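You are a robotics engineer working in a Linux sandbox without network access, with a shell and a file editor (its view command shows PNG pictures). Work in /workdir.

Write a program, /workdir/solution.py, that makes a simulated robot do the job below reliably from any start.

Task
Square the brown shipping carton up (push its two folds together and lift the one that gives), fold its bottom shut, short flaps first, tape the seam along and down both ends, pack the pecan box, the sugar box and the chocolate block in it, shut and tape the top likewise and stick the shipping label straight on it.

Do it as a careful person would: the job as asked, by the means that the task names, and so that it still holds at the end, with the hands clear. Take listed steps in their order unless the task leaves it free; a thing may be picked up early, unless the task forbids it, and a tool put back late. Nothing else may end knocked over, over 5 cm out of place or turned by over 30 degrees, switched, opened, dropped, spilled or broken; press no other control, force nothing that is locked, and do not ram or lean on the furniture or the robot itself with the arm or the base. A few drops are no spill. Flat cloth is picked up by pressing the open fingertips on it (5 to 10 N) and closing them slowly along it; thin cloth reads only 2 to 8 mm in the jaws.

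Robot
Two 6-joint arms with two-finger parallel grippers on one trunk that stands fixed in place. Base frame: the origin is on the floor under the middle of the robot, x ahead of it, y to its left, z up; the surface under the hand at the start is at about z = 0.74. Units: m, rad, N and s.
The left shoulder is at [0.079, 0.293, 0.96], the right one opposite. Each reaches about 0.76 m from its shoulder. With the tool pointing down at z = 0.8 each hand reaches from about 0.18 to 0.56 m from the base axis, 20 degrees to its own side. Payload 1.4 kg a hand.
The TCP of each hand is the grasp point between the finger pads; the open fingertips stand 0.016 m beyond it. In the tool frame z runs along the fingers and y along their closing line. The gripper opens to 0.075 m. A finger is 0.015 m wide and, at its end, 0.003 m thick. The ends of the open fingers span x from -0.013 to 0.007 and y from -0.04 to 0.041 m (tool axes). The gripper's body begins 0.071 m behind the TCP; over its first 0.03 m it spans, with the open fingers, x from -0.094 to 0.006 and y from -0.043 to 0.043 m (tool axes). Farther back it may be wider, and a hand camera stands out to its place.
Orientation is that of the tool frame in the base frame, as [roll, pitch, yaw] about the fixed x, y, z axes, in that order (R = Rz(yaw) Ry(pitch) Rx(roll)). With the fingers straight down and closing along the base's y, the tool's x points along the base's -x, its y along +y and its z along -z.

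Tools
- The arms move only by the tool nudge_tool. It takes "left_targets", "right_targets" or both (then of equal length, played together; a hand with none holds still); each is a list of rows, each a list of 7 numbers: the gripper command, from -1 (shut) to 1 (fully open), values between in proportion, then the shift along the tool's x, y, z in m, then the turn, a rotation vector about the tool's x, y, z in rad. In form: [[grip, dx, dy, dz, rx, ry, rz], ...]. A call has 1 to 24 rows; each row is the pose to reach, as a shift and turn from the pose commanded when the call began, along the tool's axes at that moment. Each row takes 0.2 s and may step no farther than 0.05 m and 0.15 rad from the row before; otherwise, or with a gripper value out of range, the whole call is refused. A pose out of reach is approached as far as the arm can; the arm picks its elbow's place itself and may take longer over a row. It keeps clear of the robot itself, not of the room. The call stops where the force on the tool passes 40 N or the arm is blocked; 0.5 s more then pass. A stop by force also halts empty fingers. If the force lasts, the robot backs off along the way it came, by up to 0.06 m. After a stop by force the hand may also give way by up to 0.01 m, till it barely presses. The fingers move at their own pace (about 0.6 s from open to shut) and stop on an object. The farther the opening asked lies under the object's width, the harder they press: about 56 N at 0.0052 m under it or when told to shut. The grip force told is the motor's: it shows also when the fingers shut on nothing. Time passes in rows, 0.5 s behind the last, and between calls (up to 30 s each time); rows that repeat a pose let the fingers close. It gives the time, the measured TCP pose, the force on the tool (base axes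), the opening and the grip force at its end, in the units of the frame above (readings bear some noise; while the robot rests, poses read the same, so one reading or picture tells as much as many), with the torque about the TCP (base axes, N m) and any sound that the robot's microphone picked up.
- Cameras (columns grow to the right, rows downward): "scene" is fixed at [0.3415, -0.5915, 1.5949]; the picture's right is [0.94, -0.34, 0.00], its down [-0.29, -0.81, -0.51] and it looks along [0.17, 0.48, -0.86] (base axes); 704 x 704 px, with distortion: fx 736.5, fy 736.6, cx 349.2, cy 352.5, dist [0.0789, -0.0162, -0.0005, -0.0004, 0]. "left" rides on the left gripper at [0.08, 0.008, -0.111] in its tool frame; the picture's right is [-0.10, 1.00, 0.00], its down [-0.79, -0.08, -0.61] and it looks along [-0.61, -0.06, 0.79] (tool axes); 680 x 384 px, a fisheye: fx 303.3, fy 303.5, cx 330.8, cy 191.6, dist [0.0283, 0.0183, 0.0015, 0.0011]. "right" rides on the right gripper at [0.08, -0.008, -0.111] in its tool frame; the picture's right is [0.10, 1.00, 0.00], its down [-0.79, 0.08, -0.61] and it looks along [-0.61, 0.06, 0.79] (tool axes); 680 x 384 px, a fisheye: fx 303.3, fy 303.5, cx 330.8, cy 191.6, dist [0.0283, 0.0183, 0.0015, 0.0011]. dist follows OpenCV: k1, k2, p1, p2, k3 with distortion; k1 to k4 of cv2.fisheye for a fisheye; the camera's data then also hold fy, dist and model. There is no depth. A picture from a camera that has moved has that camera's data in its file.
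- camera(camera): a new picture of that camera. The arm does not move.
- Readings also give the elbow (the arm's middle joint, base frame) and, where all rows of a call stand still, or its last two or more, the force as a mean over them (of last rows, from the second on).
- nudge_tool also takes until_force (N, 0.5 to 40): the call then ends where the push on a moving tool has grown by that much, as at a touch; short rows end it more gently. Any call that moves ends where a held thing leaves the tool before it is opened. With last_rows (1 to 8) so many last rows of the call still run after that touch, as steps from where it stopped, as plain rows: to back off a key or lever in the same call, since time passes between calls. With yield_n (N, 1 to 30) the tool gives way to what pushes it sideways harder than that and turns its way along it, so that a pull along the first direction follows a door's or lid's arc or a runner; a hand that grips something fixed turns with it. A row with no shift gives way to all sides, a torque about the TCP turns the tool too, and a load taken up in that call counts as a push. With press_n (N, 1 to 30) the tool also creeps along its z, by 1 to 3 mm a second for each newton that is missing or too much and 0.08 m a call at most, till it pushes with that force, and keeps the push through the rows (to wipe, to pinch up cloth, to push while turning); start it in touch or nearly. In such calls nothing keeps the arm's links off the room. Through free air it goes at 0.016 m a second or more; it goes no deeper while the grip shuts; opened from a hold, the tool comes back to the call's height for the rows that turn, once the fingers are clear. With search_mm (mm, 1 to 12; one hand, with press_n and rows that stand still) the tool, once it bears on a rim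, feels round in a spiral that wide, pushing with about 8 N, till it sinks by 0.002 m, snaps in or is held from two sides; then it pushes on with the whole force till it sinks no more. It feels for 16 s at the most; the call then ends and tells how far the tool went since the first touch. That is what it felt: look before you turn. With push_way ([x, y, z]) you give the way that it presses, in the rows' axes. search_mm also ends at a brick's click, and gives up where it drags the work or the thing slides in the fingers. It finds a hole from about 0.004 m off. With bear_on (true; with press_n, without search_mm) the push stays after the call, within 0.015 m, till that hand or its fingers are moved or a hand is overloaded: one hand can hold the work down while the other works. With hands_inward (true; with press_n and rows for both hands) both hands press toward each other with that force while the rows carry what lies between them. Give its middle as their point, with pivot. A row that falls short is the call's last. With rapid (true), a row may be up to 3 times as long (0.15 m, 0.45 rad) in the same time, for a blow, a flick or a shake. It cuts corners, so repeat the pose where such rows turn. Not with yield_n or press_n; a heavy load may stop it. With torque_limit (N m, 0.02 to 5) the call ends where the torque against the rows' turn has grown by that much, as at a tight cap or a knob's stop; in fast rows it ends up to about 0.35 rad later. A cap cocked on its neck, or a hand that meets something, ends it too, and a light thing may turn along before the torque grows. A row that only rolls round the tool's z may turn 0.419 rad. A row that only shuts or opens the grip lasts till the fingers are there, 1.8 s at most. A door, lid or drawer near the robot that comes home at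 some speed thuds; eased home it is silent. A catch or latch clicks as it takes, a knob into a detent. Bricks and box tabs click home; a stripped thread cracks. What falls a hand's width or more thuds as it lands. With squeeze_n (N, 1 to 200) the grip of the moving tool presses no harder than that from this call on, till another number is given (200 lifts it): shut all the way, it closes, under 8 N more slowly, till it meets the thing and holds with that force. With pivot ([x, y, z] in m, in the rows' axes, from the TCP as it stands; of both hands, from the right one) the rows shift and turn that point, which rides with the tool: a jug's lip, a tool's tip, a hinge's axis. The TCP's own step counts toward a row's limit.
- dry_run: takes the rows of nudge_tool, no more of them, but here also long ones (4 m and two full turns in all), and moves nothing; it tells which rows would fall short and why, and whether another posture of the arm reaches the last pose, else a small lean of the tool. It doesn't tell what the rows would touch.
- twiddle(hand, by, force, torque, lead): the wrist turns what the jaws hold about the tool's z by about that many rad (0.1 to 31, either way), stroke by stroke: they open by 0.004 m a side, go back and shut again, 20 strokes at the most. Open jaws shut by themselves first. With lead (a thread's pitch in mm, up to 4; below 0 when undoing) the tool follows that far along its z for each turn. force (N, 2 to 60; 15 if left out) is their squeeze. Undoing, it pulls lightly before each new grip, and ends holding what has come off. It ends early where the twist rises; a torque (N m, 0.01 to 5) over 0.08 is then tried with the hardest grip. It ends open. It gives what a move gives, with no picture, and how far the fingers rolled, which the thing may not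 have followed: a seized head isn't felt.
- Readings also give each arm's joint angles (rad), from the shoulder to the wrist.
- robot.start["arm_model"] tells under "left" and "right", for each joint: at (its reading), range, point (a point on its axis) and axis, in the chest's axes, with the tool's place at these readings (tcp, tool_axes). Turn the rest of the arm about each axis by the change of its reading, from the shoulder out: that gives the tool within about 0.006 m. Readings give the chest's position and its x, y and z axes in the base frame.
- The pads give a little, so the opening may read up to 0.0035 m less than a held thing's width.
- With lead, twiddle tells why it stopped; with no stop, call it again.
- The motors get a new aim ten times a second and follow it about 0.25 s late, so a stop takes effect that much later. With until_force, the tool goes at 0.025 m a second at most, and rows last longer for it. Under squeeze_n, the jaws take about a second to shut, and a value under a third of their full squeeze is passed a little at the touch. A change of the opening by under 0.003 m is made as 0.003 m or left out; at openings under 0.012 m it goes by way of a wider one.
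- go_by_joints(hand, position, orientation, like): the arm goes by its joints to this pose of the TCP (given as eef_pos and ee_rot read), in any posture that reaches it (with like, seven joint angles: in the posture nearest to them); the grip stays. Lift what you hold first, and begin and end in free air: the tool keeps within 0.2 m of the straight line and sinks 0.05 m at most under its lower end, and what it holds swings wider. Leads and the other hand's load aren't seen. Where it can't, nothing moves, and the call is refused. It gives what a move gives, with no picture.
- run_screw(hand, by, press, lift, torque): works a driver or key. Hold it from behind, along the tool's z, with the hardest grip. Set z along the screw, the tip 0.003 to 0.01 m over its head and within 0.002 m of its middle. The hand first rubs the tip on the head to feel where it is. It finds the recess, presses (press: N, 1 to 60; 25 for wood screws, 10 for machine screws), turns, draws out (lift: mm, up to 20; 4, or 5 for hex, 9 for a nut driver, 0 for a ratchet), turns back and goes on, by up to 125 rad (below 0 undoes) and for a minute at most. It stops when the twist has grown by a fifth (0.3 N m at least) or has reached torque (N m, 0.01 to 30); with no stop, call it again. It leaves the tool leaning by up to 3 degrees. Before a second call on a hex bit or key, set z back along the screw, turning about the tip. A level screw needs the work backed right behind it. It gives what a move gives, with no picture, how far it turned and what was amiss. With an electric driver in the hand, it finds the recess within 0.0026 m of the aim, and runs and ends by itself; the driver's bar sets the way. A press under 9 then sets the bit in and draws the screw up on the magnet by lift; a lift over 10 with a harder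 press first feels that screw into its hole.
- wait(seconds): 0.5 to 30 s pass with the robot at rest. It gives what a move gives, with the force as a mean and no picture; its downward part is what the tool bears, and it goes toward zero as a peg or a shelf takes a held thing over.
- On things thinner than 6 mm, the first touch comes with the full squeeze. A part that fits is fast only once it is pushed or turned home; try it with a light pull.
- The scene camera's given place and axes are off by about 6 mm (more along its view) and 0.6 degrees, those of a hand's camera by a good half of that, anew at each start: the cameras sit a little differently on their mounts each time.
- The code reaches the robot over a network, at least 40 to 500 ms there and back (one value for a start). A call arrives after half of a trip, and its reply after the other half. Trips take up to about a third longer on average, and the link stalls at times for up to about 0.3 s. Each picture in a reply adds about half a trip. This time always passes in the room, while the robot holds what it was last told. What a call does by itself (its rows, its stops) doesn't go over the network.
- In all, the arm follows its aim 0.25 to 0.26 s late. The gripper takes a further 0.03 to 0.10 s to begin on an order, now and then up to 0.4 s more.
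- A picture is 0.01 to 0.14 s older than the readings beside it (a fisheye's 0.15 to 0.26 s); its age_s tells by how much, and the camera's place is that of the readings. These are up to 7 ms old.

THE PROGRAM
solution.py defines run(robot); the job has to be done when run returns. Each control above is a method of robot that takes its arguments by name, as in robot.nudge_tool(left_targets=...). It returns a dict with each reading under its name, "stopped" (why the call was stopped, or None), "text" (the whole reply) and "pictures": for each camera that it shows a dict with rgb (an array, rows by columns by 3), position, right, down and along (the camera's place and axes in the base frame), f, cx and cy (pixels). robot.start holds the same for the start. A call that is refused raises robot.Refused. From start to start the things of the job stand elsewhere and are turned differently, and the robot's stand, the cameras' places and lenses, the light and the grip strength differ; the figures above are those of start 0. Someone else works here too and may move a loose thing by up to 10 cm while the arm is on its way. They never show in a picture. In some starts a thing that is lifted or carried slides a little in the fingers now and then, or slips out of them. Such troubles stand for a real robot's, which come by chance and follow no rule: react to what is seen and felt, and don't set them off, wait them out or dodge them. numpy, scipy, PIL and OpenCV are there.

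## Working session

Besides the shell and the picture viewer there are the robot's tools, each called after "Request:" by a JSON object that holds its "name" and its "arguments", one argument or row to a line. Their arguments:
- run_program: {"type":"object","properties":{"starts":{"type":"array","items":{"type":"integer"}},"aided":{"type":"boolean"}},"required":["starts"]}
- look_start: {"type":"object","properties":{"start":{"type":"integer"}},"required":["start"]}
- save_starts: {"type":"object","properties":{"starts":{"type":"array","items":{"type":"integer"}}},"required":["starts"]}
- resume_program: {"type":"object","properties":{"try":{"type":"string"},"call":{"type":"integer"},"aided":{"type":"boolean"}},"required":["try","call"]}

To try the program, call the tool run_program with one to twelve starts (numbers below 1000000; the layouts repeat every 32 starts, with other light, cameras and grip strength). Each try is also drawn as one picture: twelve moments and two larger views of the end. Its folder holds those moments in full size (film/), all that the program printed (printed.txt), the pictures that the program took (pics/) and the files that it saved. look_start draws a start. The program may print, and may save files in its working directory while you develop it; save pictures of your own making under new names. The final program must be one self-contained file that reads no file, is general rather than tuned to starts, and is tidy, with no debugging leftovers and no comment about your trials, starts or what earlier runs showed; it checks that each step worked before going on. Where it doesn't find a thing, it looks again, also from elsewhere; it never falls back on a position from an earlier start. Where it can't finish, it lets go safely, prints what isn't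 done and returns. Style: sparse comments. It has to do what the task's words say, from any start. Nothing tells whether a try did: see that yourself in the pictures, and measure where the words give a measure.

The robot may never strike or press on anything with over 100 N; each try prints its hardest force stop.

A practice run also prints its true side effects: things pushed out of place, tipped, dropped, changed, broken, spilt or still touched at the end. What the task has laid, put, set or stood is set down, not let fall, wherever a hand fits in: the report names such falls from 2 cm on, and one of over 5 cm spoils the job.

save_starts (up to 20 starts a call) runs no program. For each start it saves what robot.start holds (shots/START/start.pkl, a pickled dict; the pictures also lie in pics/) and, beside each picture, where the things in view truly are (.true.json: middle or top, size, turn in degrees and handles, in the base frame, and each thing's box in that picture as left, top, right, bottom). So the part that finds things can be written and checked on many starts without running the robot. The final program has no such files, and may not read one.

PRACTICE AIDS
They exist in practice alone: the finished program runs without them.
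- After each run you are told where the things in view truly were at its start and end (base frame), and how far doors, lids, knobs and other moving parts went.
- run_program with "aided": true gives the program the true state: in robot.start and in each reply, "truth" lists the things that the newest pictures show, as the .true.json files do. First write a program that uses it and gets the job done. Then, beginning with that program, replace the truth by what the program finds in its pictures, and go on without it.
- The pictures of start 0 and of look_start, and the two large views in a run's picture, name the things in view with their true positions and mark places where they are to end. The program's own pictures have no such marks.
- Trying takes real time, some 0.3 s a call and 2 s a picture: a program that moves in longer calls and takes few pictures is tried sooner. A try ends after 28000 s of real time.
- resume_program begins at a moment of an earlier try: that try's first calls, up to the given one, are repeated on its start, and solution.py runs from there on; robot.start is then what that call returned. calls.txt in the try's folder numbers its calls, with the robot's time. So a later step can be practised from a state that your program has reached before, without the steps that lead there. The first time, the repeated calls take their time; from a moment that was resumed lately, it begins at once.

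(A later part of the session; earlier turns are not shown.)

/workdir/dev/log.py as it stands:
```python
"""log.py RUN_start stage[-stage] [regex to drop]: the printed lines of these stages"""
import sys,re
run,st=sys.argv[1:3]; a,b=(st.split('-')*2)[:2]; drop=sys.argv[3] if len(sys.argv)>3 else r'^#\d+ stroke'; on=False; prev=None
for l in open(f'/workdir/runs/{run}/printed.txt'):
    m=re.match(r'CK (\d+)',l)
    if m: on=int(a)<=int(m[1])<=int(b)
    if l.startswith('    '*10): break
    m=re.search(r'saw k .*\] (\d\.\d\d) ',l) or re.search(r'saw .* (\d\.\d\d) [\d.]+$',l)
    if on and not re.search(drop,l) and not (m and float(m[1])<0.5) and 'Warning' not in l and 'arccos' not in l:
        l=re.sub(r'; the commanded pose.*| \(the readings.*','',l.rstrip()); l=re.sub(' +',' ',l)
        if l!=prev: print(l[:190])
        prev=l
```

View /tmp/a.png

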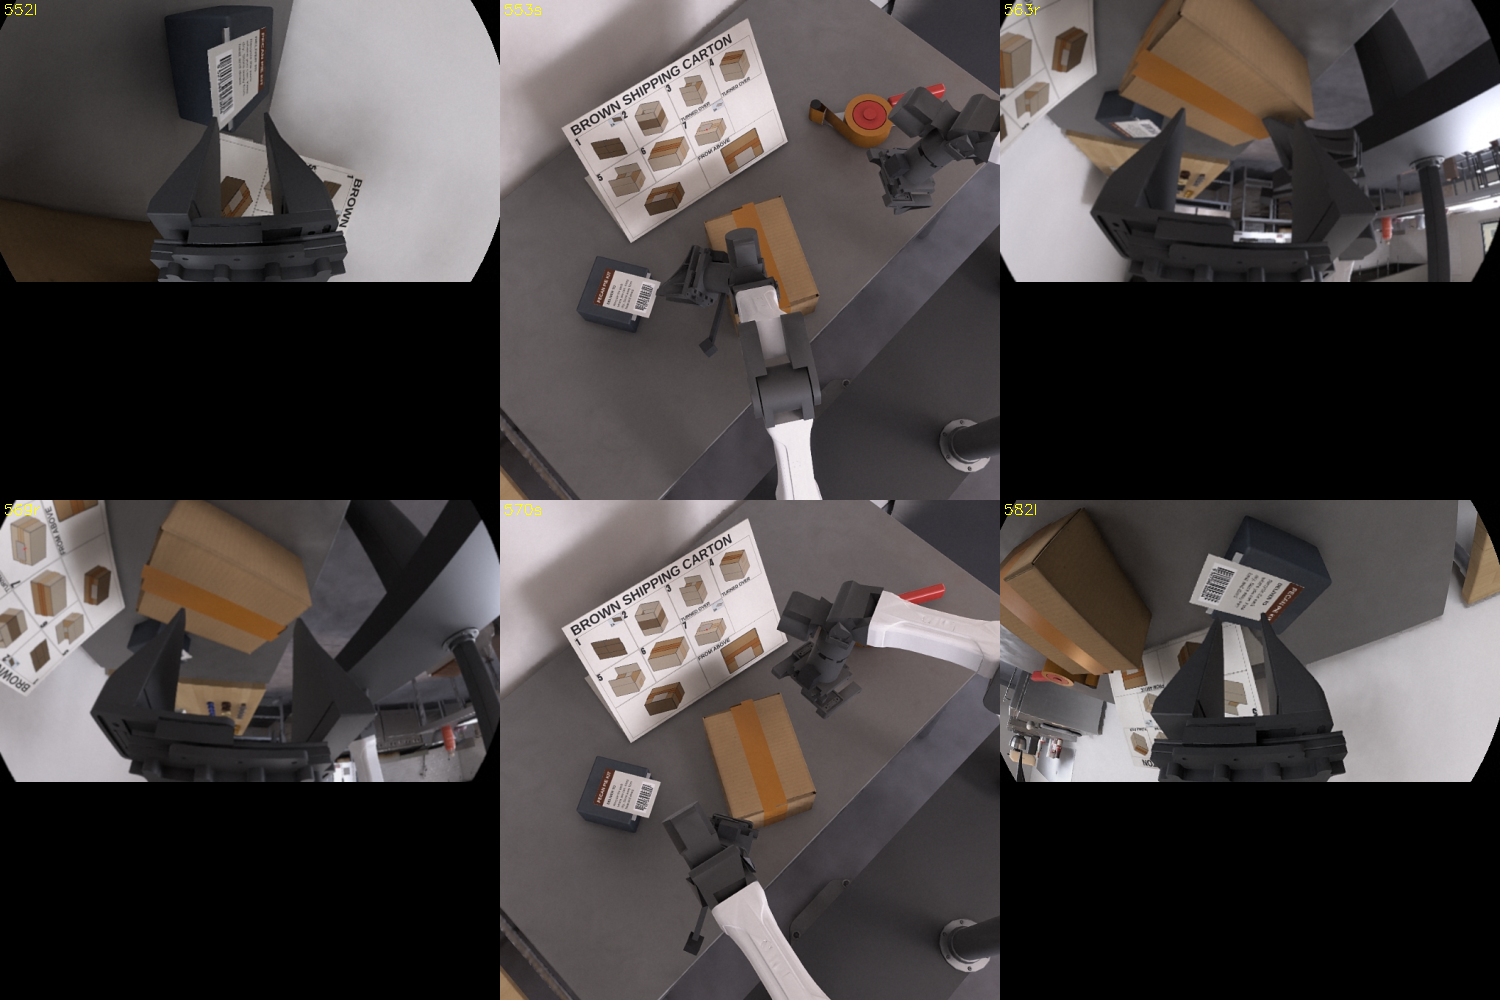

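```bash
cd /workdir; python3 dev/log.py 103_start83 10 'stroke|shoved|left_|^stopped|off right [0-9]+$|saw k|take_gun|find_gun' | sed 's/  */ /g; s/np.float64//; s/array//' | cut -c1-150 | awk '!/ lie /{if(l)print l; l=""; print} / lie /{l=$0}' | tail -n +3 | head -64
```

```text
#678 lugged l(424 -93 896) F[1 0 0] f[ 2 -1 1] r(291 -234 984) F[ 0 -1 1] f[0 0 0]
CK 10swivelled call 686 time 1132 real 3051
CK 10held call 723 time 1196 real 3183
#732 lie [ 0.525 -0.304 167.714 -3.664 178.477] 89.93
#732 right [ 0.525 -0.304 167.714 -3.664 178.477] 3 (0.03, ([ 0.45 , -0.34 , 167.714, -9. , -45. ]), (0.00971660227620422))
#735 off right 35 !
#736 off right 35 !
#741 gripped tape gun 0.0000 l(330 190 984) F[0 0 0] f[1 0 0] r(618 -354 786) F[ 4 6 -4] f[-1 -1 2]
#753 lie [ 0.524 -0.305 174.811 -3.595 178.518] 82.0
#753 right [ 0.524 -0.305 174.811 -3.595 178.518] 2 (0.052, ([ 0.55 , -0.39 , 174.811, -6. , -30. ]), (0.005470153109820048))
#756 off right 36 !
#757 off right 36 !
#762 gripped tape gun 0.0000 l(330 190 984) F[0 0 0] f[1 0 0] r(503 -321 775) F[1 2 8] f[-1 -2 7]
#774 lie [ 0.545 -0.277 145.63 -3.887 179.006] 86.939
#774 right [ 0.545 -0.277 145.63 -3.887 179.006] 3 (0.03, ([ 0.45, -0.29, 170.63, -9. , -45. ]), (0.005065717229213761))
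STOP l(330 191 984) f[0 0 1] r(583 -405 792) f[0 1 5] : 3
row 23 (row 23: joint 4 at its end (1 is at the shoulder); short by 0.012 m and 0.07 rad)
#781 off right 18 !
#782 off right 2 !
#790 lie [ 0.547 -0.277 144.818 -3.929 -179.848] 86.41
#790 right [ 0.547 -0.277 144.818 -3.929 -179.848] 3 (0.03, ([ 0.45 , -0.29 , 169.818, -9. , -45. ]), (0.00873597517732434))
#793 off right 34 !
#794 off right 34 !
STOP l(329 191 984) f[0 0 0] r(583 -384 791) f[-2 -4 8] : 3
row 1 (row 1: joint 4 at its end (1 is at the shoulder); short by 0.008 m and 0.0 rad)
#802 off right 35 !
#803 off right 1 !
#811 lie [ 0.545 -0.276 147.343 -3.469 177.238] 86.923
#811 right [ 0.545 -0.276 147.343 -3.469 177.238] 2 (0.022, ([ 0.45 , -0.29 , 147.343, -0. , 98. ]), (0.013345021576245671))
#818 gripped tape gun 0.0221 l(329 191 984) F[0 0 0] f[-1 -1 0] r(619 -349 752) F[ 0 0 -1] f[-1 0 2]
#832 lie [ 0.471 -0.242 132.739 -3.257 177.765] 93.946
#832 right [ 0.471 -0.242 132.739 -3.257 177.765] 2 (0.022, ([ 0.45 , -0.29 , 157.739, -0. , 98. ]), (0.013345021576245671))
#837 gripped tape gun 0.0000 l(329 191 984) F[0 0 0] f[0 0 0] r(525 -327 755) F[ 0 -1 -2] f[-2 0 0]
#849 lie [ 0.532 -0.232 149.922 -3.111 178.892] 76.583
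#849 right [ 0.532 -0.232 149.922 -3.111 178.892] 2 (0.022, ([ 0.45 , -0.29 , 149.922, -0. , 98. ]), (0.01334502157624556))
#853 gripped tape gun 0.0218 l(329 191 984) F[0 0 0] f[0 0 0] r(605 -302 751) F[ 0 0 -1] f[0 0 1]
#867 lie [ 0.483 -0.229 147.378 -4.16 171.581] 95.242
#867 right [ 0.483 -0.229 147.378 -4.16 171.581] 2 (0.022, ([ 0.45 , -0.29 , 147.378, -0. , 98. ]), (0.013345021576245782))
#873 gripped tape gun 0.0218 l(329 191 984) F[0 0 0] f[0 0 0] r(551 -300 750) F[ 0 0 -1] f[-1 1 0]
the tape gun cannot be laid flat
#890 taped [ 0 0 0 0 1 0 0 -1 0 -3 -3 0 0 0 0 0 0 0 -2 0 -4 -3]
shut and tape the top: the tape does not cover the seam
#890 work:2346 seal:2027
CK 10held call 897 time 1483 real 3650
#906 lie [ 0.468 -0.275 118.499 -1.859 179.293] 83.05
#906 right [ 0.468 -0.275 118.499 -1.859 179.293] 3 (0.022, ([ 0.45 , -0.29 , 168.499, -0. , 98. ]), (0.013345021576245671))
STOP l(313 216 1037) f[ 0 0 -1] r(529 -375 788) f[2 0 1] : 4, the hardest at 40 N stopped in row 1 (right hand): the force on the tool passed its limi
```

```bash
cd /workdir; wc -l src/*.py; cat src/x_job.py; cat src/i_label.py
```

```text
   217 src/a_kin.py
   278 src/b_see.py
   195 src/c_things.py
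   244 src/d_body.py
   202 src/e_look.py
   440 src/f_fold.py
   465 src/g_tape.py
   146 src/h_pack.py
   128 src/i_label.py
    44 src/x_job.py
  2359 total
# ---------------------------------------------------------------- the job

class Job(Labeller):

    def survey(self):
        self.calibrate()
        self.home = self.places['tape gun']
        self.nearest = min(self.places[name][0] for name in GOODS)

    def steps(self):
        return [('find the things', self.survey),
                ('square the carton up', self.square),
                ('stand it bottom up', self.stand_up),
                ("fold the bottom's short flaps", self.fold_short),
                ('shut and tape the bottom', self.seal),
                ('turn the carton over', self.turn_over),
                *((f'pack the {name}', partial(self.pack, name)) for name in GOODS),
                ("fold the top's short flaps", self.fold_short),
                ('shut and tape the top', self.seal),
                ('stick the label on', self.label),
                ('put the tape gun back', lambda: self.bring_gun(self.home))]

    def work(self):
        steps = self.steps()
        for i, (name, step) in enumerate(steps):
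            if self.skip(i): continue  # DEV
            for self.attempt in range(12):
                try:
                    if self.look_again:
                        self.look_again()
                    step()
                    break
                except Trouble as trouble:
                    print(f'{name}: {trouble}')
                    self.failed(name, trouble)  # DEV
                    self.let_go()
            else:
                print('Not done:', '; '.join(name for name, _ in steps[i:]))
                return


def run(robot):
    return develop(robot)  # DEV
    Job(robot).work()
# ---------------------------------------------------------------- labelling

BITE, LABEL_V = 0.014, -0.037


def nip(point, yaw, pitch, swing, roll):
    """The jaws one over the other with their tips at the point, and the label running from there along yaw."""
    R = Rz(yaw) @ Ry(pitch) @ Rz(swing) @ frame(X, roll * Y)
    return point - R @ TIP, R


def at_feeder(place, grip, out=0.0, up=0.0):
    return nip(vec(*place[:2], FEEDER_TOP + up) + Rz(place[2]) @ X * (BITE - LABEL[0] / 2 - out), place[2], *grip)


def over_top(k, grip, up, out=0.0, shift=np.zeros(3)):
    """The left hand at the label's place on the carton, shifted by (v, u, yaw)."""
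    along = k.R @ Rz(shift[2]) @ -Y
    return nip(k.at(LABEL_V + shift[0], shift[1], CARD / 2 + up) - along * (LABEL[0] / 2 - BITE + out), heading(along), *grip)


def dab(k, v, u, force=0.0, up=0.0):
    """The right fingertips on the label, coming from the carton's right."""
    return touch('right', k.at(LABEL_V + v, u, CARD / 2 + up), k.R @ Ry(-22) @ DOWN, -force * Z)


class Labeller(Packer):
    """Sticks the label on."""
    label_grip, label_laid = None, False

    def take_label(self):
        """Pinches the label's free end and lifts it off the feeder."""
        k = self.carton
        for _ in range(4):
            self.find('label', ['left'])
            self.travel('left', self.vantage('left', vec(*self.places['label'][:2], FEEDER_TOP), 0.25, SIDES[1]))
            if not self.still_there('label', 'left'):
                continue
            place = self.places['label']
            feeder, self.world['label'] = self.world['label'], self.world['label'][:1]

            def worth(grip):
                poses = [at_feeder(place, grip, *step) for step in ((0.04, 0.006), (0, 0), (0.05, 0.11))]
                poses += [over_top(k, grip, up, out, turn * Z) for up, out, turn in ((0.1, -0.02, 0), (0.005, 0, -8), (0.005, 0, 8), (0.05, 0.08, 0))]
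                yield self.ease('left', poses, ('carton',), 0.02)

            grip = choose(itertools.product((30, 38), (0, -15, 15, -30), (-1, 1)), lambda g: 0.0003 * (g[0] - 30 + abs(g[1])), worth, 0.01)
            self.say('nip', grip, choose.most)  # DEV
            self.world['label'] = feeder
            self.travel('left', at_feeder(place, grip, 0.04, 0.006), 0.032)
            if self.still_there('label', 'left', 'scene'):
                self.world['label'] = feeder[:1]
                self.settle('left', at_feeder(place, grip, 0, -0.001))
                self.label_grip = grip
                try:
                    self.jaws('left', 0, squeeze_n=200)
                except Trouble:
                    self.jaws('left', 0)
                return self.go('left', *(at_feeder(place, grip, *step) for step in ((0.005, 0.01), (0.015, 0.03), (0.04, 0.05), (0.05, 0.11))), step=0.012)
        raise Trouble('the label cannot be picked up')

    def see_label(self):
        """How far the label on the carton lies off its place, as (v, u, yaw); None if it isn't seen there."""
        k, views = self.carton, [self.shoot(name) for name in ('right', 'scene')]

        def whole(v):
            return k._replace(c=k.c + v[:3], R=k.R @ Rz(v[3]))

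        values, _, _ = fit(views, lambda v: {'warm': whole(v).plates()}, np.zeros(4), vec(0.006, 0.006, 0.004, 3), reach=(14, 8, 5, 3), step=0.008)
        s = whole(values)

        def shape(v):
            return {'plain': placed([box(-0.009 * X, LABEL - 0.018 * X)], s.at(LABEL_V + v[0], v[1], CARD), s.R @ Rz(v[2] - 90))}

        fits = [fit(views, shape, v * X, vec(0.015, 0.015, 8), reach=(24, 14, 8, 4, 3), step=0.006) for v in (0, -0.03, 0.03)]
        off, share, length = max(fits, key=lambda found: found[1] * found[2])
        self.log_label(off, share, length, values)  # DEV
        return off if share > 0.5 and share * length > 0.1 else None

    def press_label(self, off, spots):
        k, spots = self.carton, off[:2] + spots
        self.travel('right', dab(k, *spots[0], up=0.04), 0)
        self.go('right', *(dab(k, *spot, *step) for spot in spots for step in ((0, 0.012), (0, 0.003), (3, 0), (6, 0), (0, 0.012))),
                dab(k, *spots[-1], up=0.04), step=0.01)

    def lay_label(self, grip):
        """Lays the label on the carton, turns it straight while it still slides, tacks it down and lets go of it."""
        k, shift = self.carton, np.zeros(3)
        self.load['left'] = balls([0, 0, 0.02], [0, 0, 0.1], 4, 0.045)
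        self.travel('left', over_top(k, grip, 0.1, -0.02))
        self.load['left'] = EMPTY
        self.travel('right', self.vantage('right', k.at(LABEL_V, -0.01, 0), 0.26, (95, 55)), 0.075)
        try:
            self.go('left', *(over_top(k, grip, *step) for step in ((0.06, -0.02), (0.03, -0.006), (0.006, 0))), step=0.008)
            for _ in range(5):
                off = self.see_label()
                if off is None:
                    return
                if norm(off / (0.005, 0.012, 1.5)) < 1:
                    break
                shift = np.clip(shift - 0.8 * off, -vec(0.03, 0.03, 15), vec(0.03, 0.03, 15))
                self.go('left', over_top(k, grip, 0.018, 0, shift), over_top(k, grip, 0.006, 0, shift), step=0.005)
            self.checkpoint('laid')  # DEV
            self.press_label(off, [(0, u) for u in (-0.045, -0.022, 0)])
        finally:
            self.label_grip, self.label_laid = None, True
            self.go('left', over_top(k, grip, 0.009, 0, shift), opening=0.012)
            self.go('left', over_top(k, grip, 0.009, 0.03, shift), over_top(k, grip, 0.05, 0.08, shift), step=0.008)

    def check_label(self):
        self.travel('left', self.vantage('left', self.carton.c, 0.45, SIDES[0]))
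        self.travel('right', self.vantage('right', self.carton.at(LABEL_V, 0, 0), 0.3, (95, 55)), 0.075)
        off = self.see_label()
        if off is None:
            self.label_laid = False
            raise Trouble('the label has not come onto the carton')
        return off

    def label(self):
        if not self.label_laid and not self.label_grip:
            self.take_label()
        if not self.label_laid:
            self.lay_label(self.label_grip)
        self.press_label(self.check_label(), [(v, u) for u in (0, -0.022, -0.045, 0.022, 0.045) for v in (0, -0.026, 0.026)])
        if abs(self.check_label()[2]) > 5:
            print('The label does not lie straight.')
```

```bash
cd /workdir; cat src/g_tape.py
```

```text
# ---------------------------------------------------------------- taping

END, RIM = LENGTH / 2 + CARD + 0.012, 0.0135
POISED, WALL, TOP, ACROSS = (-END - 0.025, 0.02, 85), (1, 0, 1), (1, 1, 0), (1, 0, 0)
TURNING_SPOT = vec(0.47, -0.3, GUN_HEIGHT + 0.03)
GUN_FACE = {'red': disc(ROLL + 0.0245 * Z, 0.037, 0.002, 12), 'warm': disc(ROLL, 0.054, 0.048, 12)}


def gun_grip(flipped, lean, along):
    """The tool's pose on the handle, in the gun's frame."""
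    return vec(along, -0.017, 0.001), frame(vec(sin(lean), 0, -cos(lean)), X if flipped else -X)


TURNING_GRIP, TAPING_GRIP = gun_grip(False, 20, -0.072), gun_grip(True, 10, -0.056)
GRIPS = TURNING_GRIP, TAPING_GRIP, gun_grip(True, -10, -0.06), gun_grip(True, -26, -0.068)


def any_grips():
    """Grips on a gun however it lies, across its roll or its handle, each with the width that is held."""
    for angle, s in itertools.product((-115, -100, -85, -70, -55, 70, 90, 110, 130), (1, -1)):
        d = Rz(angle) @ X
        yield (ROLL + 0.042 * d - 0.002 * Z, frame(-d, s * cross(Z, d))), 0.052
    for side, flipped, lean in itertools.product((0, 90, 180, 270), (True, False), (-40, -25, -10, 10, 30)):
        yield (vec(-0.06, -0.017, 0), Rx(side) @ gun_grip(flipped, lean, 0)[1]), 0.03 if side % 180 else 0.022


def holding(grip, g, G, force=np.zeros(3), weight=GUN_WEIGHT):
    """The command that holds the gun at (g, G) while its roller pushes with this force."""
    return loaded('right', g + G @ grip[0], G @ grip[1], (g + G @ ROLLER, force), (g + G @ GUN_MIDDLE, weight * Z))


def over_table(grip, place, up=0.0, weight=0.0):
    return holding(grip, vec(*place[:2], GUN_HEIGHT + up), Rz(place[2]), weight=weight)


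def lying(grip, lie, up=0.0, weight=0.0):
    g, G = gun_at(lie)
    return holding(grip, g + up * Z, G, weight=weight)


def about_roll(a, b, t):
    """A place of the gun between two others, on a way that keeps its roll on a line."""
    ra, rb, yaw = vec(*a[:2], 0) + Rz(a[2]) @ ROLL, vec(*b[:2], 0) + Rz(b[2]) @ ROLL, a[2] + wrap(b[2] - a[2]) * t
    return ra + (rb - ra) * t - Rz(yaw) @ ROLL + yaw * Z


def steady(k, force, off=0.0):
    """The left fingers on their flap, beside the tape's way."""
    return shove(k, 'left', 90, force, off=off, r=0.025, u=0.02, tilt=40)


def gun_axes(k, tilt):
    return frame(-k.v, -k.u * cos(tilt) - Z * sin(tilt))


def carried(grip, B):
    return np.column_stack([(B[:, :3] - grip[0]) @ grip[1], B[:, 3]])


GUN_BALLS = np.vstack([balls([-0.145, -0.017, 0], [-0.03, -0.017, 0], 7, 0.02), balls([0.08, -0.02, 0], ROLLER, 3, 0.028),
                       [[*(ROLL + Rz(a) @ X * 0.03), 0.029] for a in range(0, 360, 45)]])


class Stroke:
    """Steers the gun's roller in the carton's frame, and learns on the way how the arm falls short."""

    def __init__(self, body, k, grip, steepest=85):
        self.body, self.k, self.grip, self.steepest = body, k, grip, steepest
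        self.shift, self.spin, self.twist = np.zeros(3), np.zeros(3), 0

    def axes(self, tilt):
        return Rz(self.twist) @ gun_axes(self.k, min(tilt, self.steepest))

    def pose(self, u, z, tilt, along=0.0, up=0.0):
        G = rotv(self.spin) @ self.axes(tilt)
        return holding(self.grip, self.k.at(*(vec(0, u, z) + self.shift)) - G @ ROLLER, G, along * self.k.u + up * Z)

    def to(self, u, z, tilt, along=0.0, up=0.0, free=(1, 1, 1)):
        """Goes there, pushing along the seam and upward; free tells in which directions nothing bears on the roller."""
        self.body.go('right', self.pose(u, z, tilt, along, up), step=0.012, turn=0.06)
        p, R = self.body.pose('right')
        G = R @ self.grip[1].T
        at = self.k.R.T @ (p + G @ (ROLLER - self.grip[0]) - self.k.at(0, 0, 0))
        self.shift = np.clip(self.shift + 0.5 * (vec(0, u, z) - at) * free, -0.015, 0.015)
        self.spin = np.clip(self.spin + 0.5 * logr(self.axes(tilt) @ G.T), -0.05, 0.05)
        self.body.log_stroke(self, (u, z, tilt, along, up), at, p - G @ self.grip[0], G)  # DEV
        return at


def between_arms(k):
    """How far the gun and its arm stay from the left arm at the near end."""
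    right = ik('right', *Stroke(None, k, TAPING_GRIP).pose(END, -0.048, 40))[0]
    return apart(arm_balls('right', right, np.vstack([hand_balls(0.022), carried(TAPING_GRIP, GUN_BALLS)])),
                 arm_balls('left', ik('left', *steady(k, 20))[0], hand_balls(0)))


class Taper(Folder):
    """Works the tape gun."""

    def gun_rest(self, now):
        """Where the gun can be laid down and taken up in the taping grip."""
        P, work = lattice(KINDS['tape gun'].solid, 0.02), [box([0.44, -0.01, TABLE], [0.32, 0.32, 0.2])]
        roll = vec(*self.home[:2], 0) + Rz(self.home[2]) @ ROLL

        def cost(place):
            intrusion = min(0, distance(work, P @ Rz(place[2]).T + vec(*place[:2], 0)).min())
            return 0.03 * norm((place + Rz(place[2]) @ ROLL - roll)[:2]) + 0.0001 * abs(place[2] - 75) - 0.1 * intrusion

        def worth(place):
            yield from (self.gap(P, about_roll(now, place, t), 'tape gun') + 0.012 for t in (1, 0.75, 0.5, 0.25))
            yield from (self.can_grip(grip, place) for grip in (TAPING_GRIP, TURNING_GRIP))

        return choose([p - Rz(p[2]) @ ROLL for p in near(roll, 0.12, 0.03, (60, 75, 90))], cost, worth, 0.022)

    def close_in(self, h, name, grasp, opening, width, squeeze_n):
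        """Looks once more from just over a thing, and grips it at grasp(place); False if it was not there."""
        self.travel(h, back(grasp(self.places[name]), 0.06), opening)
        if not self.still_there(name, h):
            return False
        pose = grasp(self.places[name])
        self.settle(h, back(pose, 0.05))
        self.go(h, (pose[0] + self.aim(h)[0] - back(pose, 0.05)[0], pose[1]))
        self.jaws(h, 0, squeeze_n=squeeze_n)
        self.peek('gripped %s %.4f' % (name, self.width(h)), h)  # DEV
        if abs(self.width(h) + 0.001 - width) < 0.005:
            return True
        self.withdraw(h, 0.06, opening)
        return False

    def drag(self, h, name, top, force, turns, room):
        """Slides a thing under a fingertip, in one of the directions, to where room(place) is good."""
        place, P = self.places[name], lattice(self.kinds[name].solid, 0.02)

        def worth(shift):
            yield from (self.gap(P, place + t * shift, name) + 0.012 - 0.008 * t for t in (1, 0.6, 0.3))
            yield room(place + shift)

        shift = choose([Rz(place[2] + turn) @ X * far for turn in turns for far in (0.03, 0.05, 0.07, 0.1, 0.14)], lambda shift: 0.02 * norm(shift), worth, 0.012)
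        start = vec(*place[:2], TABLE) + Rz(place[2]) @ top

        def way(yaw, pitch, roll):
            R, pull, end = Rz(yaw) @ Ry(-pitch) @ DOWN @ Rz(roll), force * (0.43 * unit(shift) - Z), start + shift
            steps = (start + 0.04 * Z, 0), (start, 0), (start, -force * Z), (start, pull), (end, pull), (end, 0), (end + 0.04 * Z, 0)
            return [touch(h, point, R, load * np.ones(3), PAD) for point, load in steps]

        turned = [(yaw, pitch, 0) for yaw in range(-120, 121, 30) for pitch in (10, 20, 30, 45)]
        stretched = [(heading(start - 0.3 * SIDE[h] * Y), pitch, roll) for pitch in (55, 65, 75) for roll in (-60, 60)]
        poses = way(*choose(turned + stretched, lambda o: 0.0002 * o[1], lambda o: [self.ease(h, way(*o), (name, 'table'), 0)], 0.025))
        self.say('drag', name, shift, choose.most, self.ease(h, poses, (name, 'table'), 0))  # DEV
        self.travel(h, poses[0], 0)
        if self.still_there(name, h):
            self.go(h, *poses[1:], step=0.01, at_once=True)
            self.note(name, place + shift)

    def grip_gun(self, grip):
        return self.close_in('right', 'tape gun', partial(over_table, grip), 0.056, 0.022, 200)

    def can_grip(self, grip, place):
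        pose = over_table(grip, place)
        return self.ease('right', [pose, back(pose, 0.06), over_table(grip, place, 0.06)], ('table', 'tape gun'), 0.05)

    def let_gun_go(self, grip, place):
        self.go('right', over_table(grip, place, 0.004, GUN_WEIGHT), over_table(grip, place, -0.002), step=0.01)
        self.load['right'] = EMPTY
        self.note('tape gun', place)
        self.withdraw('right', 0.07, 0.056)

    def shift_gun(self, goal):
        """Takes the gun toward another place, just clear of the table, or else draws it to where it can be gripped."""
        now, P = self.places['tape gun'], lattice(KINDS['tape gun'].solid, 0.02)

        def way(grip):
            places = [about_roll(self.places['tape gun'], goal, t) for t in between(0, 1, 9)]
            return places[:1] + list(itertools.takewhile(lambda p: self.can_grip(grip, p) > -0.003, places[1:]))

        def handy(place):
            return max(-0.1 * norm((place + Rz(place[2]) @ ROLL - TURNING_SPOT)[:2]), *(self.can_grip(grip, place) for grip in GRIPS))

        grip = max(GRIPS, key=lambda grip: min(self.can_grip(grip, now), 0.01) + 0.001 * len(way(grip)))
        self.say('shift', now, goal, GRIPS.index(grip) if 0 else [g is grip for g in GRIPS], self.can_grip(grip, now), len(way(grip)))  # DEV
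        if self.can_grip(grip, now) < -0.003 or len(way(grip)) < 2:
            self.drag('right', 'tape gun', ROLL + 0.055 * Z, 13, range(0, 360, 30), handy)
        elif self.grip_gun(grip):
            places = way(grip)
            up = 0.008 if min(self.gap(P, p, 'tape gun') for p in places) > -0.003 else 0.055
            self.go('right', *(over_table(grip, p, up, GUN_WEIGHT) for p in places))
            self.let_gun_go(grip, places[-1])

    def right_gun(self):
        """Takes a gun that has tumbled to a clear spot, and rolls it there until it falls onto its plate, or at least onto its edge."""
        name, things = 'tape gun', self.boxes('table', 'tape gun')
        now = np.r_[self.places[name], self.gun_lie[3:]]

        def can_take(grip, width, lie):
            pose, own = lying(grip, lie), stood(self.kinds[name].solid, lie)
            B = [arm_balls('right', ik('right', *p)[0], hand_balls(0.075)) for p in (pose, back(pose, 0.06))]
            return min(self.ease('right', [pose, back(pose, 0.06)], ('table', name), width + 0.02),
                       0.006 + min((distance(own, b[:, :3]) - b[:, 3]).min() for b in B))

        def way(now, goal):
            goal = now + wrap(goal - now)
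            there = np.r_[goal[:3], now[3:]]
            return [*between(now, there, 5), *between(there, goal, 4)[1:]]

        def cost(option):
            goal = option[2]
            return 0.0001 * abs(goal[4]) + 0.015 * (abs(goal[4]) > 60) + 0.004 * (goal[4] > 60) + 0.03 * norm((goal[:3] - TURNING_SPOT)[:2])

        def worth(option):
            grip, width, goal = option
            lies, fallen = way(now, goal), vec(*goal[:2], 0) + 0.04 * np.sign(goal[4]) * Rz(goal[2]) @ -Y + goal[2] * Z
            yield 0.1 * margin('right', [lying(grip, goal), back(lying(grip, goal), 0.06)])
            yield self.ease('right', [lying(grip, goal), back(lying(grip, goal), 0.06)], (name,), width + 0.02) + 0.003
            for lie, spare in zip([np.r_[fallen, 0, 0], *lies[:0:-1]], (-0.02, 0, 0, 0, 0, 0.005, 0.01, 0.02)):
                g, G = gun_at(lie)
                yield distance(things, g + GUN_HULL @ G.T).min() + spare
            yield self.ease('right', [lying(grip, lie, 0.012) for lie in lies[1:]], ('table', name), width) + 0.005
            yield can_take(grip, width, now) + 0.005

        goals = [np.r_[place, -0.2 * abs(tilt) * (tilt < 0), tilt] for tilt in (0, -30, -45, 30, 45, -85, -98, 85, 98)
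                 for place in near(vec(0.5, -0.34, now[2]), 0.1, 0.05, (0, -25, 25, -50, 50, -80, 80))]
        options = [(grip, width, goal) for grip, width in any_grips() if can_take(grip, width, now) > -0.002 for goal in goals]
        best = choose(options, cost, worth, 0.012)
        self.say('right', now, len(options) // len(goals), best and (best[1], best[2], np.array(list(worth(best))).min()))  # DEV
        if not best or min(worth(best)) < -0.003:
            top = gun_at(now)[0][2] - TABLE + np.interp(abs(now[4]), (0, 70, 110, 180), (0.026, 0.058, 0.058, 0.028))
            return self.drag('right', name, top * Z, 13, range(0, 360, 30), lambda place: -0.1 * norm((place - TURNING_SPOT)[:2]))
        grip, width, goal = best
        if self.close_in('right', name, lambda place: lying(grip, np.r_[place, now[3:]]), min(0.075, width + 0.034), width, 200):
            self.go('right', *(lying(grip, lie, 0.012, GUN_WEIGHT) for lie in way(np.r_[self.places[name], now[3:]], goal)), lying(grip, goal, 0, 2))
            self.note(name, goal[:3])
            self.withdraw('right', 0.07, width + 0.02)

    def find_gun(self):
        """Gives the gun's place, once it lies on its plate."""
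        for _ in range(8):
            place = self.spot_gun()
            if self.gun_lie is None:
                return place
            try:
                self.right_gun()
            except Trouble as trouble:
                print(trouble)
                self.failed('gun', trouble)  # DEV
                self.withdraw('right', 0.06, 0.075)
        raise Trouble('the tape gun cannot be laid flat')

    def gun_way(self, grip, k, end):
        """Poses from the gun's resting place to the carton's far end; it is turned upright low over the table, and well within reach."""
        first, room, arm = over_table(grip, self.rest, 0.03, GUN_WEIGHT), self.room('right'), (GUN_MIDDLE - grip[0]) @ grip[1]
        (q0, c0), (q1, c1) = ((ik('right', p, R)[0], p + R @ arm) for p, R in (first, end))
        stops, way, low = np.array([c0, TURNING_SPOT, TURNING_SPOT, c1 - 0.13 * k.v, c1]), [first], 0
        for t in between(0.1, 0.9, 9):
            R, c = fk('right', q0 + t * (q1 - q0))[1], vec(*(np.interp(t, (0, 0.25, 0.55, 0.9, 1), x) for x in stops.T))
            for z in max(c[2], low) + between(0, 0.1, 11):
                pose = vec(*c[:2], z) - R @ arm, R
                q, spare = ik('right', *pose)
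                if spare > 0.05 and room(q) > 0.02:
                    way, low = way + [pose], min(z, c1[2])
                    break
            else:
                return way
        return way

    def take_gun(self, k, pose):
        """Picks the gun up, brings it to pose(grip) at the carton, and gives the grip in which it is found to sit."""
        for attempt in range(10):
            place, grip = self.find_gun(), TAPING_GRIP
            try:
                if self.can_grip(grip, place) < 0.007 + 0.001 * attempt * (attempt % 2):
                    self.shift_gun(self.gun_rest(place))
                elif self.grip_gun(grip):
                    self.rest = self.places['tape gun']
                    del self.world['tape gun']
                    self.load['right'] = carried(grip, GUN_BALLS)
                    self.way = self.gun_way(grip, k, pose(grip))
                    self.say('way', len(self.way), *(p for p, _ in self.way[::3]))  # DEV
                    self.go('right', *self.way, step=0.04, turn=0.14)
                    self.travel('right', pose(grip))
                    grip = self.gun_in_hand(grip)
                    if norm(logr(grip[1] @ TAPING_GRIP[1].T)) < rad(12):
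                        return grip
                    self.lay_gun(grip)
            except Trouble as trouble:
                print(trouble)
                self.failed('gun', trouble)  # DEV
                self.lay_gun(grip)
        raise Trouble('the tape gun cannot be picked up')

    def gun_in_hand(self, grip):
        p, R = self.pose('right')

        def slid(v):
            return grip[0] + v[:3], Ry(v[3]) @ grip[1]

        def shape(v):
            G = R @ slid(v)[1].T
            return {colour: placed(boxes, p - G @ slid(v)[0], G) for colour, boxes in GUN_FACE.items()}

        values, share, _ = fit([self.shoot('right')], shape, np.zeros(4), vec(0.008, 0.002, 0.003, 4), reach=(60, 40, 20, 10, 5, 3), step=0.004)
        self.say('in hand', values, share, _)  # DEV
        return slid(values) if share > 0.5 else grip

    def sight_roller(self, k, grip):
        """The carton as it stands to the roller, by the camera of the hand that holds the flaps."""
        (p, R), view = self.pose('right'), self.shoot('left')
        roller = p + R @ grip[1].T @ (ROLLER - grip[0])

        def moved(v):
            return k._replace(c=k.c + v[:3], R=k.R @ rotv(v[3:]))

        values, share, _ = fit([view], lambda v: {'warm': moved(v).plates()}, np.zeros(6), np.repeat([0.008, 0.03], 3), reach=(30, 20, 12, 6, 3), step=0.008)
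        aside, found, _ = fit([view], lambda v: {'orange': [box(roller + v[0] * k.v, [0.048, 0.024, 0.024], k.R)]}, [0], [0.015], reach=(30, 15, 6, 3), step=0.005)
        off = moved(values).R.T @ (roller + aside[0] * k.v - moved(values).c) - k.R.T @ (roller - k.c)
        self.say('sighted', off, aside, share, found)  # DEV
        return k._replace(c=k.c - k.R @ np.clip(off * (0.8, 0, 0.6), -0.02, 0.02)) if share > 0.55 and found > 0.35 else k

    def lay_gun(self, grip):
        """Lays the gun back, if the hand still has it."""
        with suppress(Slipped):
            if len(self.load['right']):
                way = self.way[:6]
                self.travel('right', way.pop())
                self.go('right', *way[:0:-1], over_table(grip, self.rest, 0.03, GUN_WEIGHT), step=0.04, turn=0.14)
                return self.let_gun_go(grip, self.rest)
        self.withdraw('right', 0.04, 0.06)

    def start_strip(self, stroke):
        """Presses the tape onto the far end and rolls it up to the edge; it rips off the roll once it has taken."""
        for force in (6, 9, 12):
            for off in (0.02, 0.015):
                stroke.to(-END - off, -0.046, 85)
            self.heard = ''
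            for z, along, up in ((-0.046, 2, 0.3), (-0.046, force, 0.3), (-0.03, force, 0.7)):
                stroke.to(-END, z, 85, along, up, WALL)
                if along > 2 and up < 0.5: self.peek_gun(stroke.k)  # DEV
            if 'rip' in self.heard:
                for z, along in ((-0.012, force), (-0.005, 1)):
                    stroke.to(-END, z, 85, along, 0.7, WALL)
                return force
            stroke.to(-END - 0.02, -0.03, 85)
        stroke.to(*POISED)
        raise Trouble('the tape does not take')

    def run_strip(self, stroke, force):
        """Rolls the tape along the seam, while the left hand makes way and holds its flap."""
        k = stroke.k
        stroke.to(-END, RIM + 0.009, 85, 0.3, 0.7, ACROSS)
        if stroke.to(-0.103, RIM + 0.006, 85, 0.7, 0.5)[1] < -0.11:
            stroke.to(-0.1, RIM + 0.012, 85, 0.7, 0.5)
        for u, down in ((-0.103, 2), (-0.103, force), (-0.09, force)):
            stroke.to(u, RIM, 85, 0.6, -down, TOP)
        self.go('left', span(k, 0, 0.04, 0, 0.015))
        self.go('left', span(k, 0.05, 0.06, 0, 0.03), opening=0)
        self.go('left', steady(k, 0, 0.02), steady(k, 15))
        felt = [stroke.to(u, RIM, np.interp(u, [-0.095, 0.1], [80, 42]), 0.7, -force, TOP)[2] for u in between(-0.07, 0.1, 6)]
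        self.peek_gun(k)  # DEV
        stroke.to(0.11, RIM, 40, 0.7, -1, TOP)
        stroke.k = k._replace(c=k.c + np.clip(felt[-1] - RIM, -0.012, 0.008) * Z)
        stroke.to(END + 0.01, RIM, 40, 0.7, -0.3, ACROSS)
        self.go('left', steady(k, 20))

    def end_strip(self, stroke):
        """Rolls the tape down the near end. It takes only where the roller lies flat on the wall, which turns a little under the push."""
        stroke.to(END + 0.008, -0.011, 40, 0.5, -0.7)
        for stroke.twist, force in ((3, 5), (8, 6.5), (-2, 6.5)):
            for z, along in ((-0.011, 2), (-0.012, force)):
                stroke.to(END, z, 40, -along, -0.6, WALL)
            for z in (-0.03, -0.048):
                self.heard = ''
                stroke.to(END, z, 40, -force, -0.6, WALL)
                self.peek_gun(stroke.k)  # DEV
            if self.heard:
                return

    def cut_strip(self, stroke):
        self.heard = ''
        for tilt in range(45, 76, 5):
            stroke.to(END - 0.004, -0.048, tilt, -4, -0.5, WALL)
            if 'snap' in self.heard:
                break
        for u, z in ((END + 0.02, -0.048), (END + 0.04, -0.04), (END + 0.04, 0.05)):
            stroke.to(u, z, tilt)

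    def tape(self):
        """Runs a strip up the far end, along the seam and down the near end, and cuts it."""
        k = self.carton
        steepest = next((tilt for tilt in (85, 81, 77) if margin('right', [Stroke(self, k, TAPING_GRIP, tilt).pose(*POISED)]) > 0.06), 73)
        grip = self.take_gun(k, lambda grip: Stroke(self, k, grip, steepest).pose(*POISED))
        try:
            self.approach(('left', span(k, 0, 0.03, 0, 0.065), 0.075))
            self.go('left', span(k, 0, 0.03, 0, 0.03), span(k, 0, 0.03, 15), step=0.008)
            self.peek('spanned')  # DEV
            stroke = Stroke(self, k, grip, steepest)
            stroke.to(*POISED)
            stroke.k = self.sight_roller(k._replace(upper=SHUT), grip)
            self.run_strip(stroke, self.start_strip(stroke))
            self.end_strip(stroke)
            self.cut_strip(stroke)
            self.expect(k._replace(upper=SHUT))
        finally:
            self.lay_gun(grip)
        self.go('left', steady(k, 0, 0.05))

    def taped(self):
        """Whether the last pictures show tape all along the seam and down the near end."""
        k = self.carton
        spots = [(u, CARD / 2) for u in between(-0.1, 0.1, 9)] + [(LENGTH / 2 + CARD, z) for z in (-0.012, -0.025)]
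        P = np.array([k.at(v, u, z) for v in (-0.06, 0.06, -0.005, 0.005) for u, z in spots])
        tint = np.full(len(P) // 2, np.nan)
        for view in self.views:
            uv = view.project(P)
            shown = view.inside(uv) & ~view.hidden(P) & (struck(view.p, P, [box(k.c, [WIDTH, LENGTH, HEIGHT - CARD], k.R)]) > 1)
            card, seam = np.where(shown, view.sample('tint', uv), np.nan).reshape(2, -1)
            if np.isfinite(card).any():
                tint = np.fmax(tint, seam - np.nanmedian(card))
        self.say('taped', (np.nan_to_num(tint, nan=9.99) * 100).round().astype(int))  # DEV
        return (tint < 0.03).reshape(2, -1).any(0).sum() < 2 and (tint > 0.03).sum() > 3

    def seam_spot(self):
        """Where the carton is to stand for taping."""
        def worth(place):
            k = self.carton.put(place)
            stroke = Stroke(self, k, TAPING_GRIP)
            poses = [stroke.pose(*step) for step in (POISED, (-END - 0.02, -0.046, 85), (END, -0.05, 40), (END + 0.04, -0.04, 55))]
            far_side = lattice([box([0, -0.2, k.at(0, 0, 0.055)[2]], [0.06, 0.12, 0.11])], 0.03)
            yield self.gap(np.vstack([RING, far_side]), place, 'carton')
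            yield self.ease('right', poses, ('carton', 'table', 'tape gun'), 0.022) + 0.005
            yield self.ease('left', [astride(k), span(k, 0, 0.03, 15), steady(k, 15)], ('carton', 'table'), ASTRIDE) + 0.005
            yield between_arms(self.carton.put(place - 5 * Z)) - 0.005

        place = choose(near(SEAM_PLACE, 0.06, 0.01, (0, -4, 4, -8, 8, 16)), lambda p: norm((p - SEAM_PLACE) * (1.5, 1, 0.002)) / 8, worth, 0.015)
        self.say('seam spot', place, np.array(list(worth(place))))  # DEV
        return place

    def seal(self):
        if min(self.carton.upper[2:]) < 40:
            self.swivel(self.seam_spot())
            self.checkpoint('swivelled')  # DEV
            self.fold_long()
        self.checkpoint('held')  # DEV
        k = self.carton._replace(upper=AJAR)
        with self.handling(k._replace(upper=SHUT), k, flaps=(1, 1, 10, 10)):
            self.tape()
        taped = self.taped()
        self.expect(self.carton._replace(upper=SHUT if taped else AJAR))
        if 'tape gun' not in self.world:
            with suppress(Trouble):
                self.bring_gun(self.rest, 0.05, 40)
        if not taped:
            raise Trouble('the tape does not cover the seam')

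    def bring_gun(self, goal, off=0.02, turned=12):
        for _ in range(7):
            place = self.find_gun()
            if norm(place[:2] - goal[:2]) < off and abs(wrap(place[2] - goal[2])) < turned:
                return
            try:
                self.shift_gun(goal)
            except Trouble as trouble:
                print(trouble)
                self.failed('gun', trouble)  # DEV
                self.withdraw('right', 0.06, 0.06)
        raise Trouble('the tape gun is not back in its place')
```

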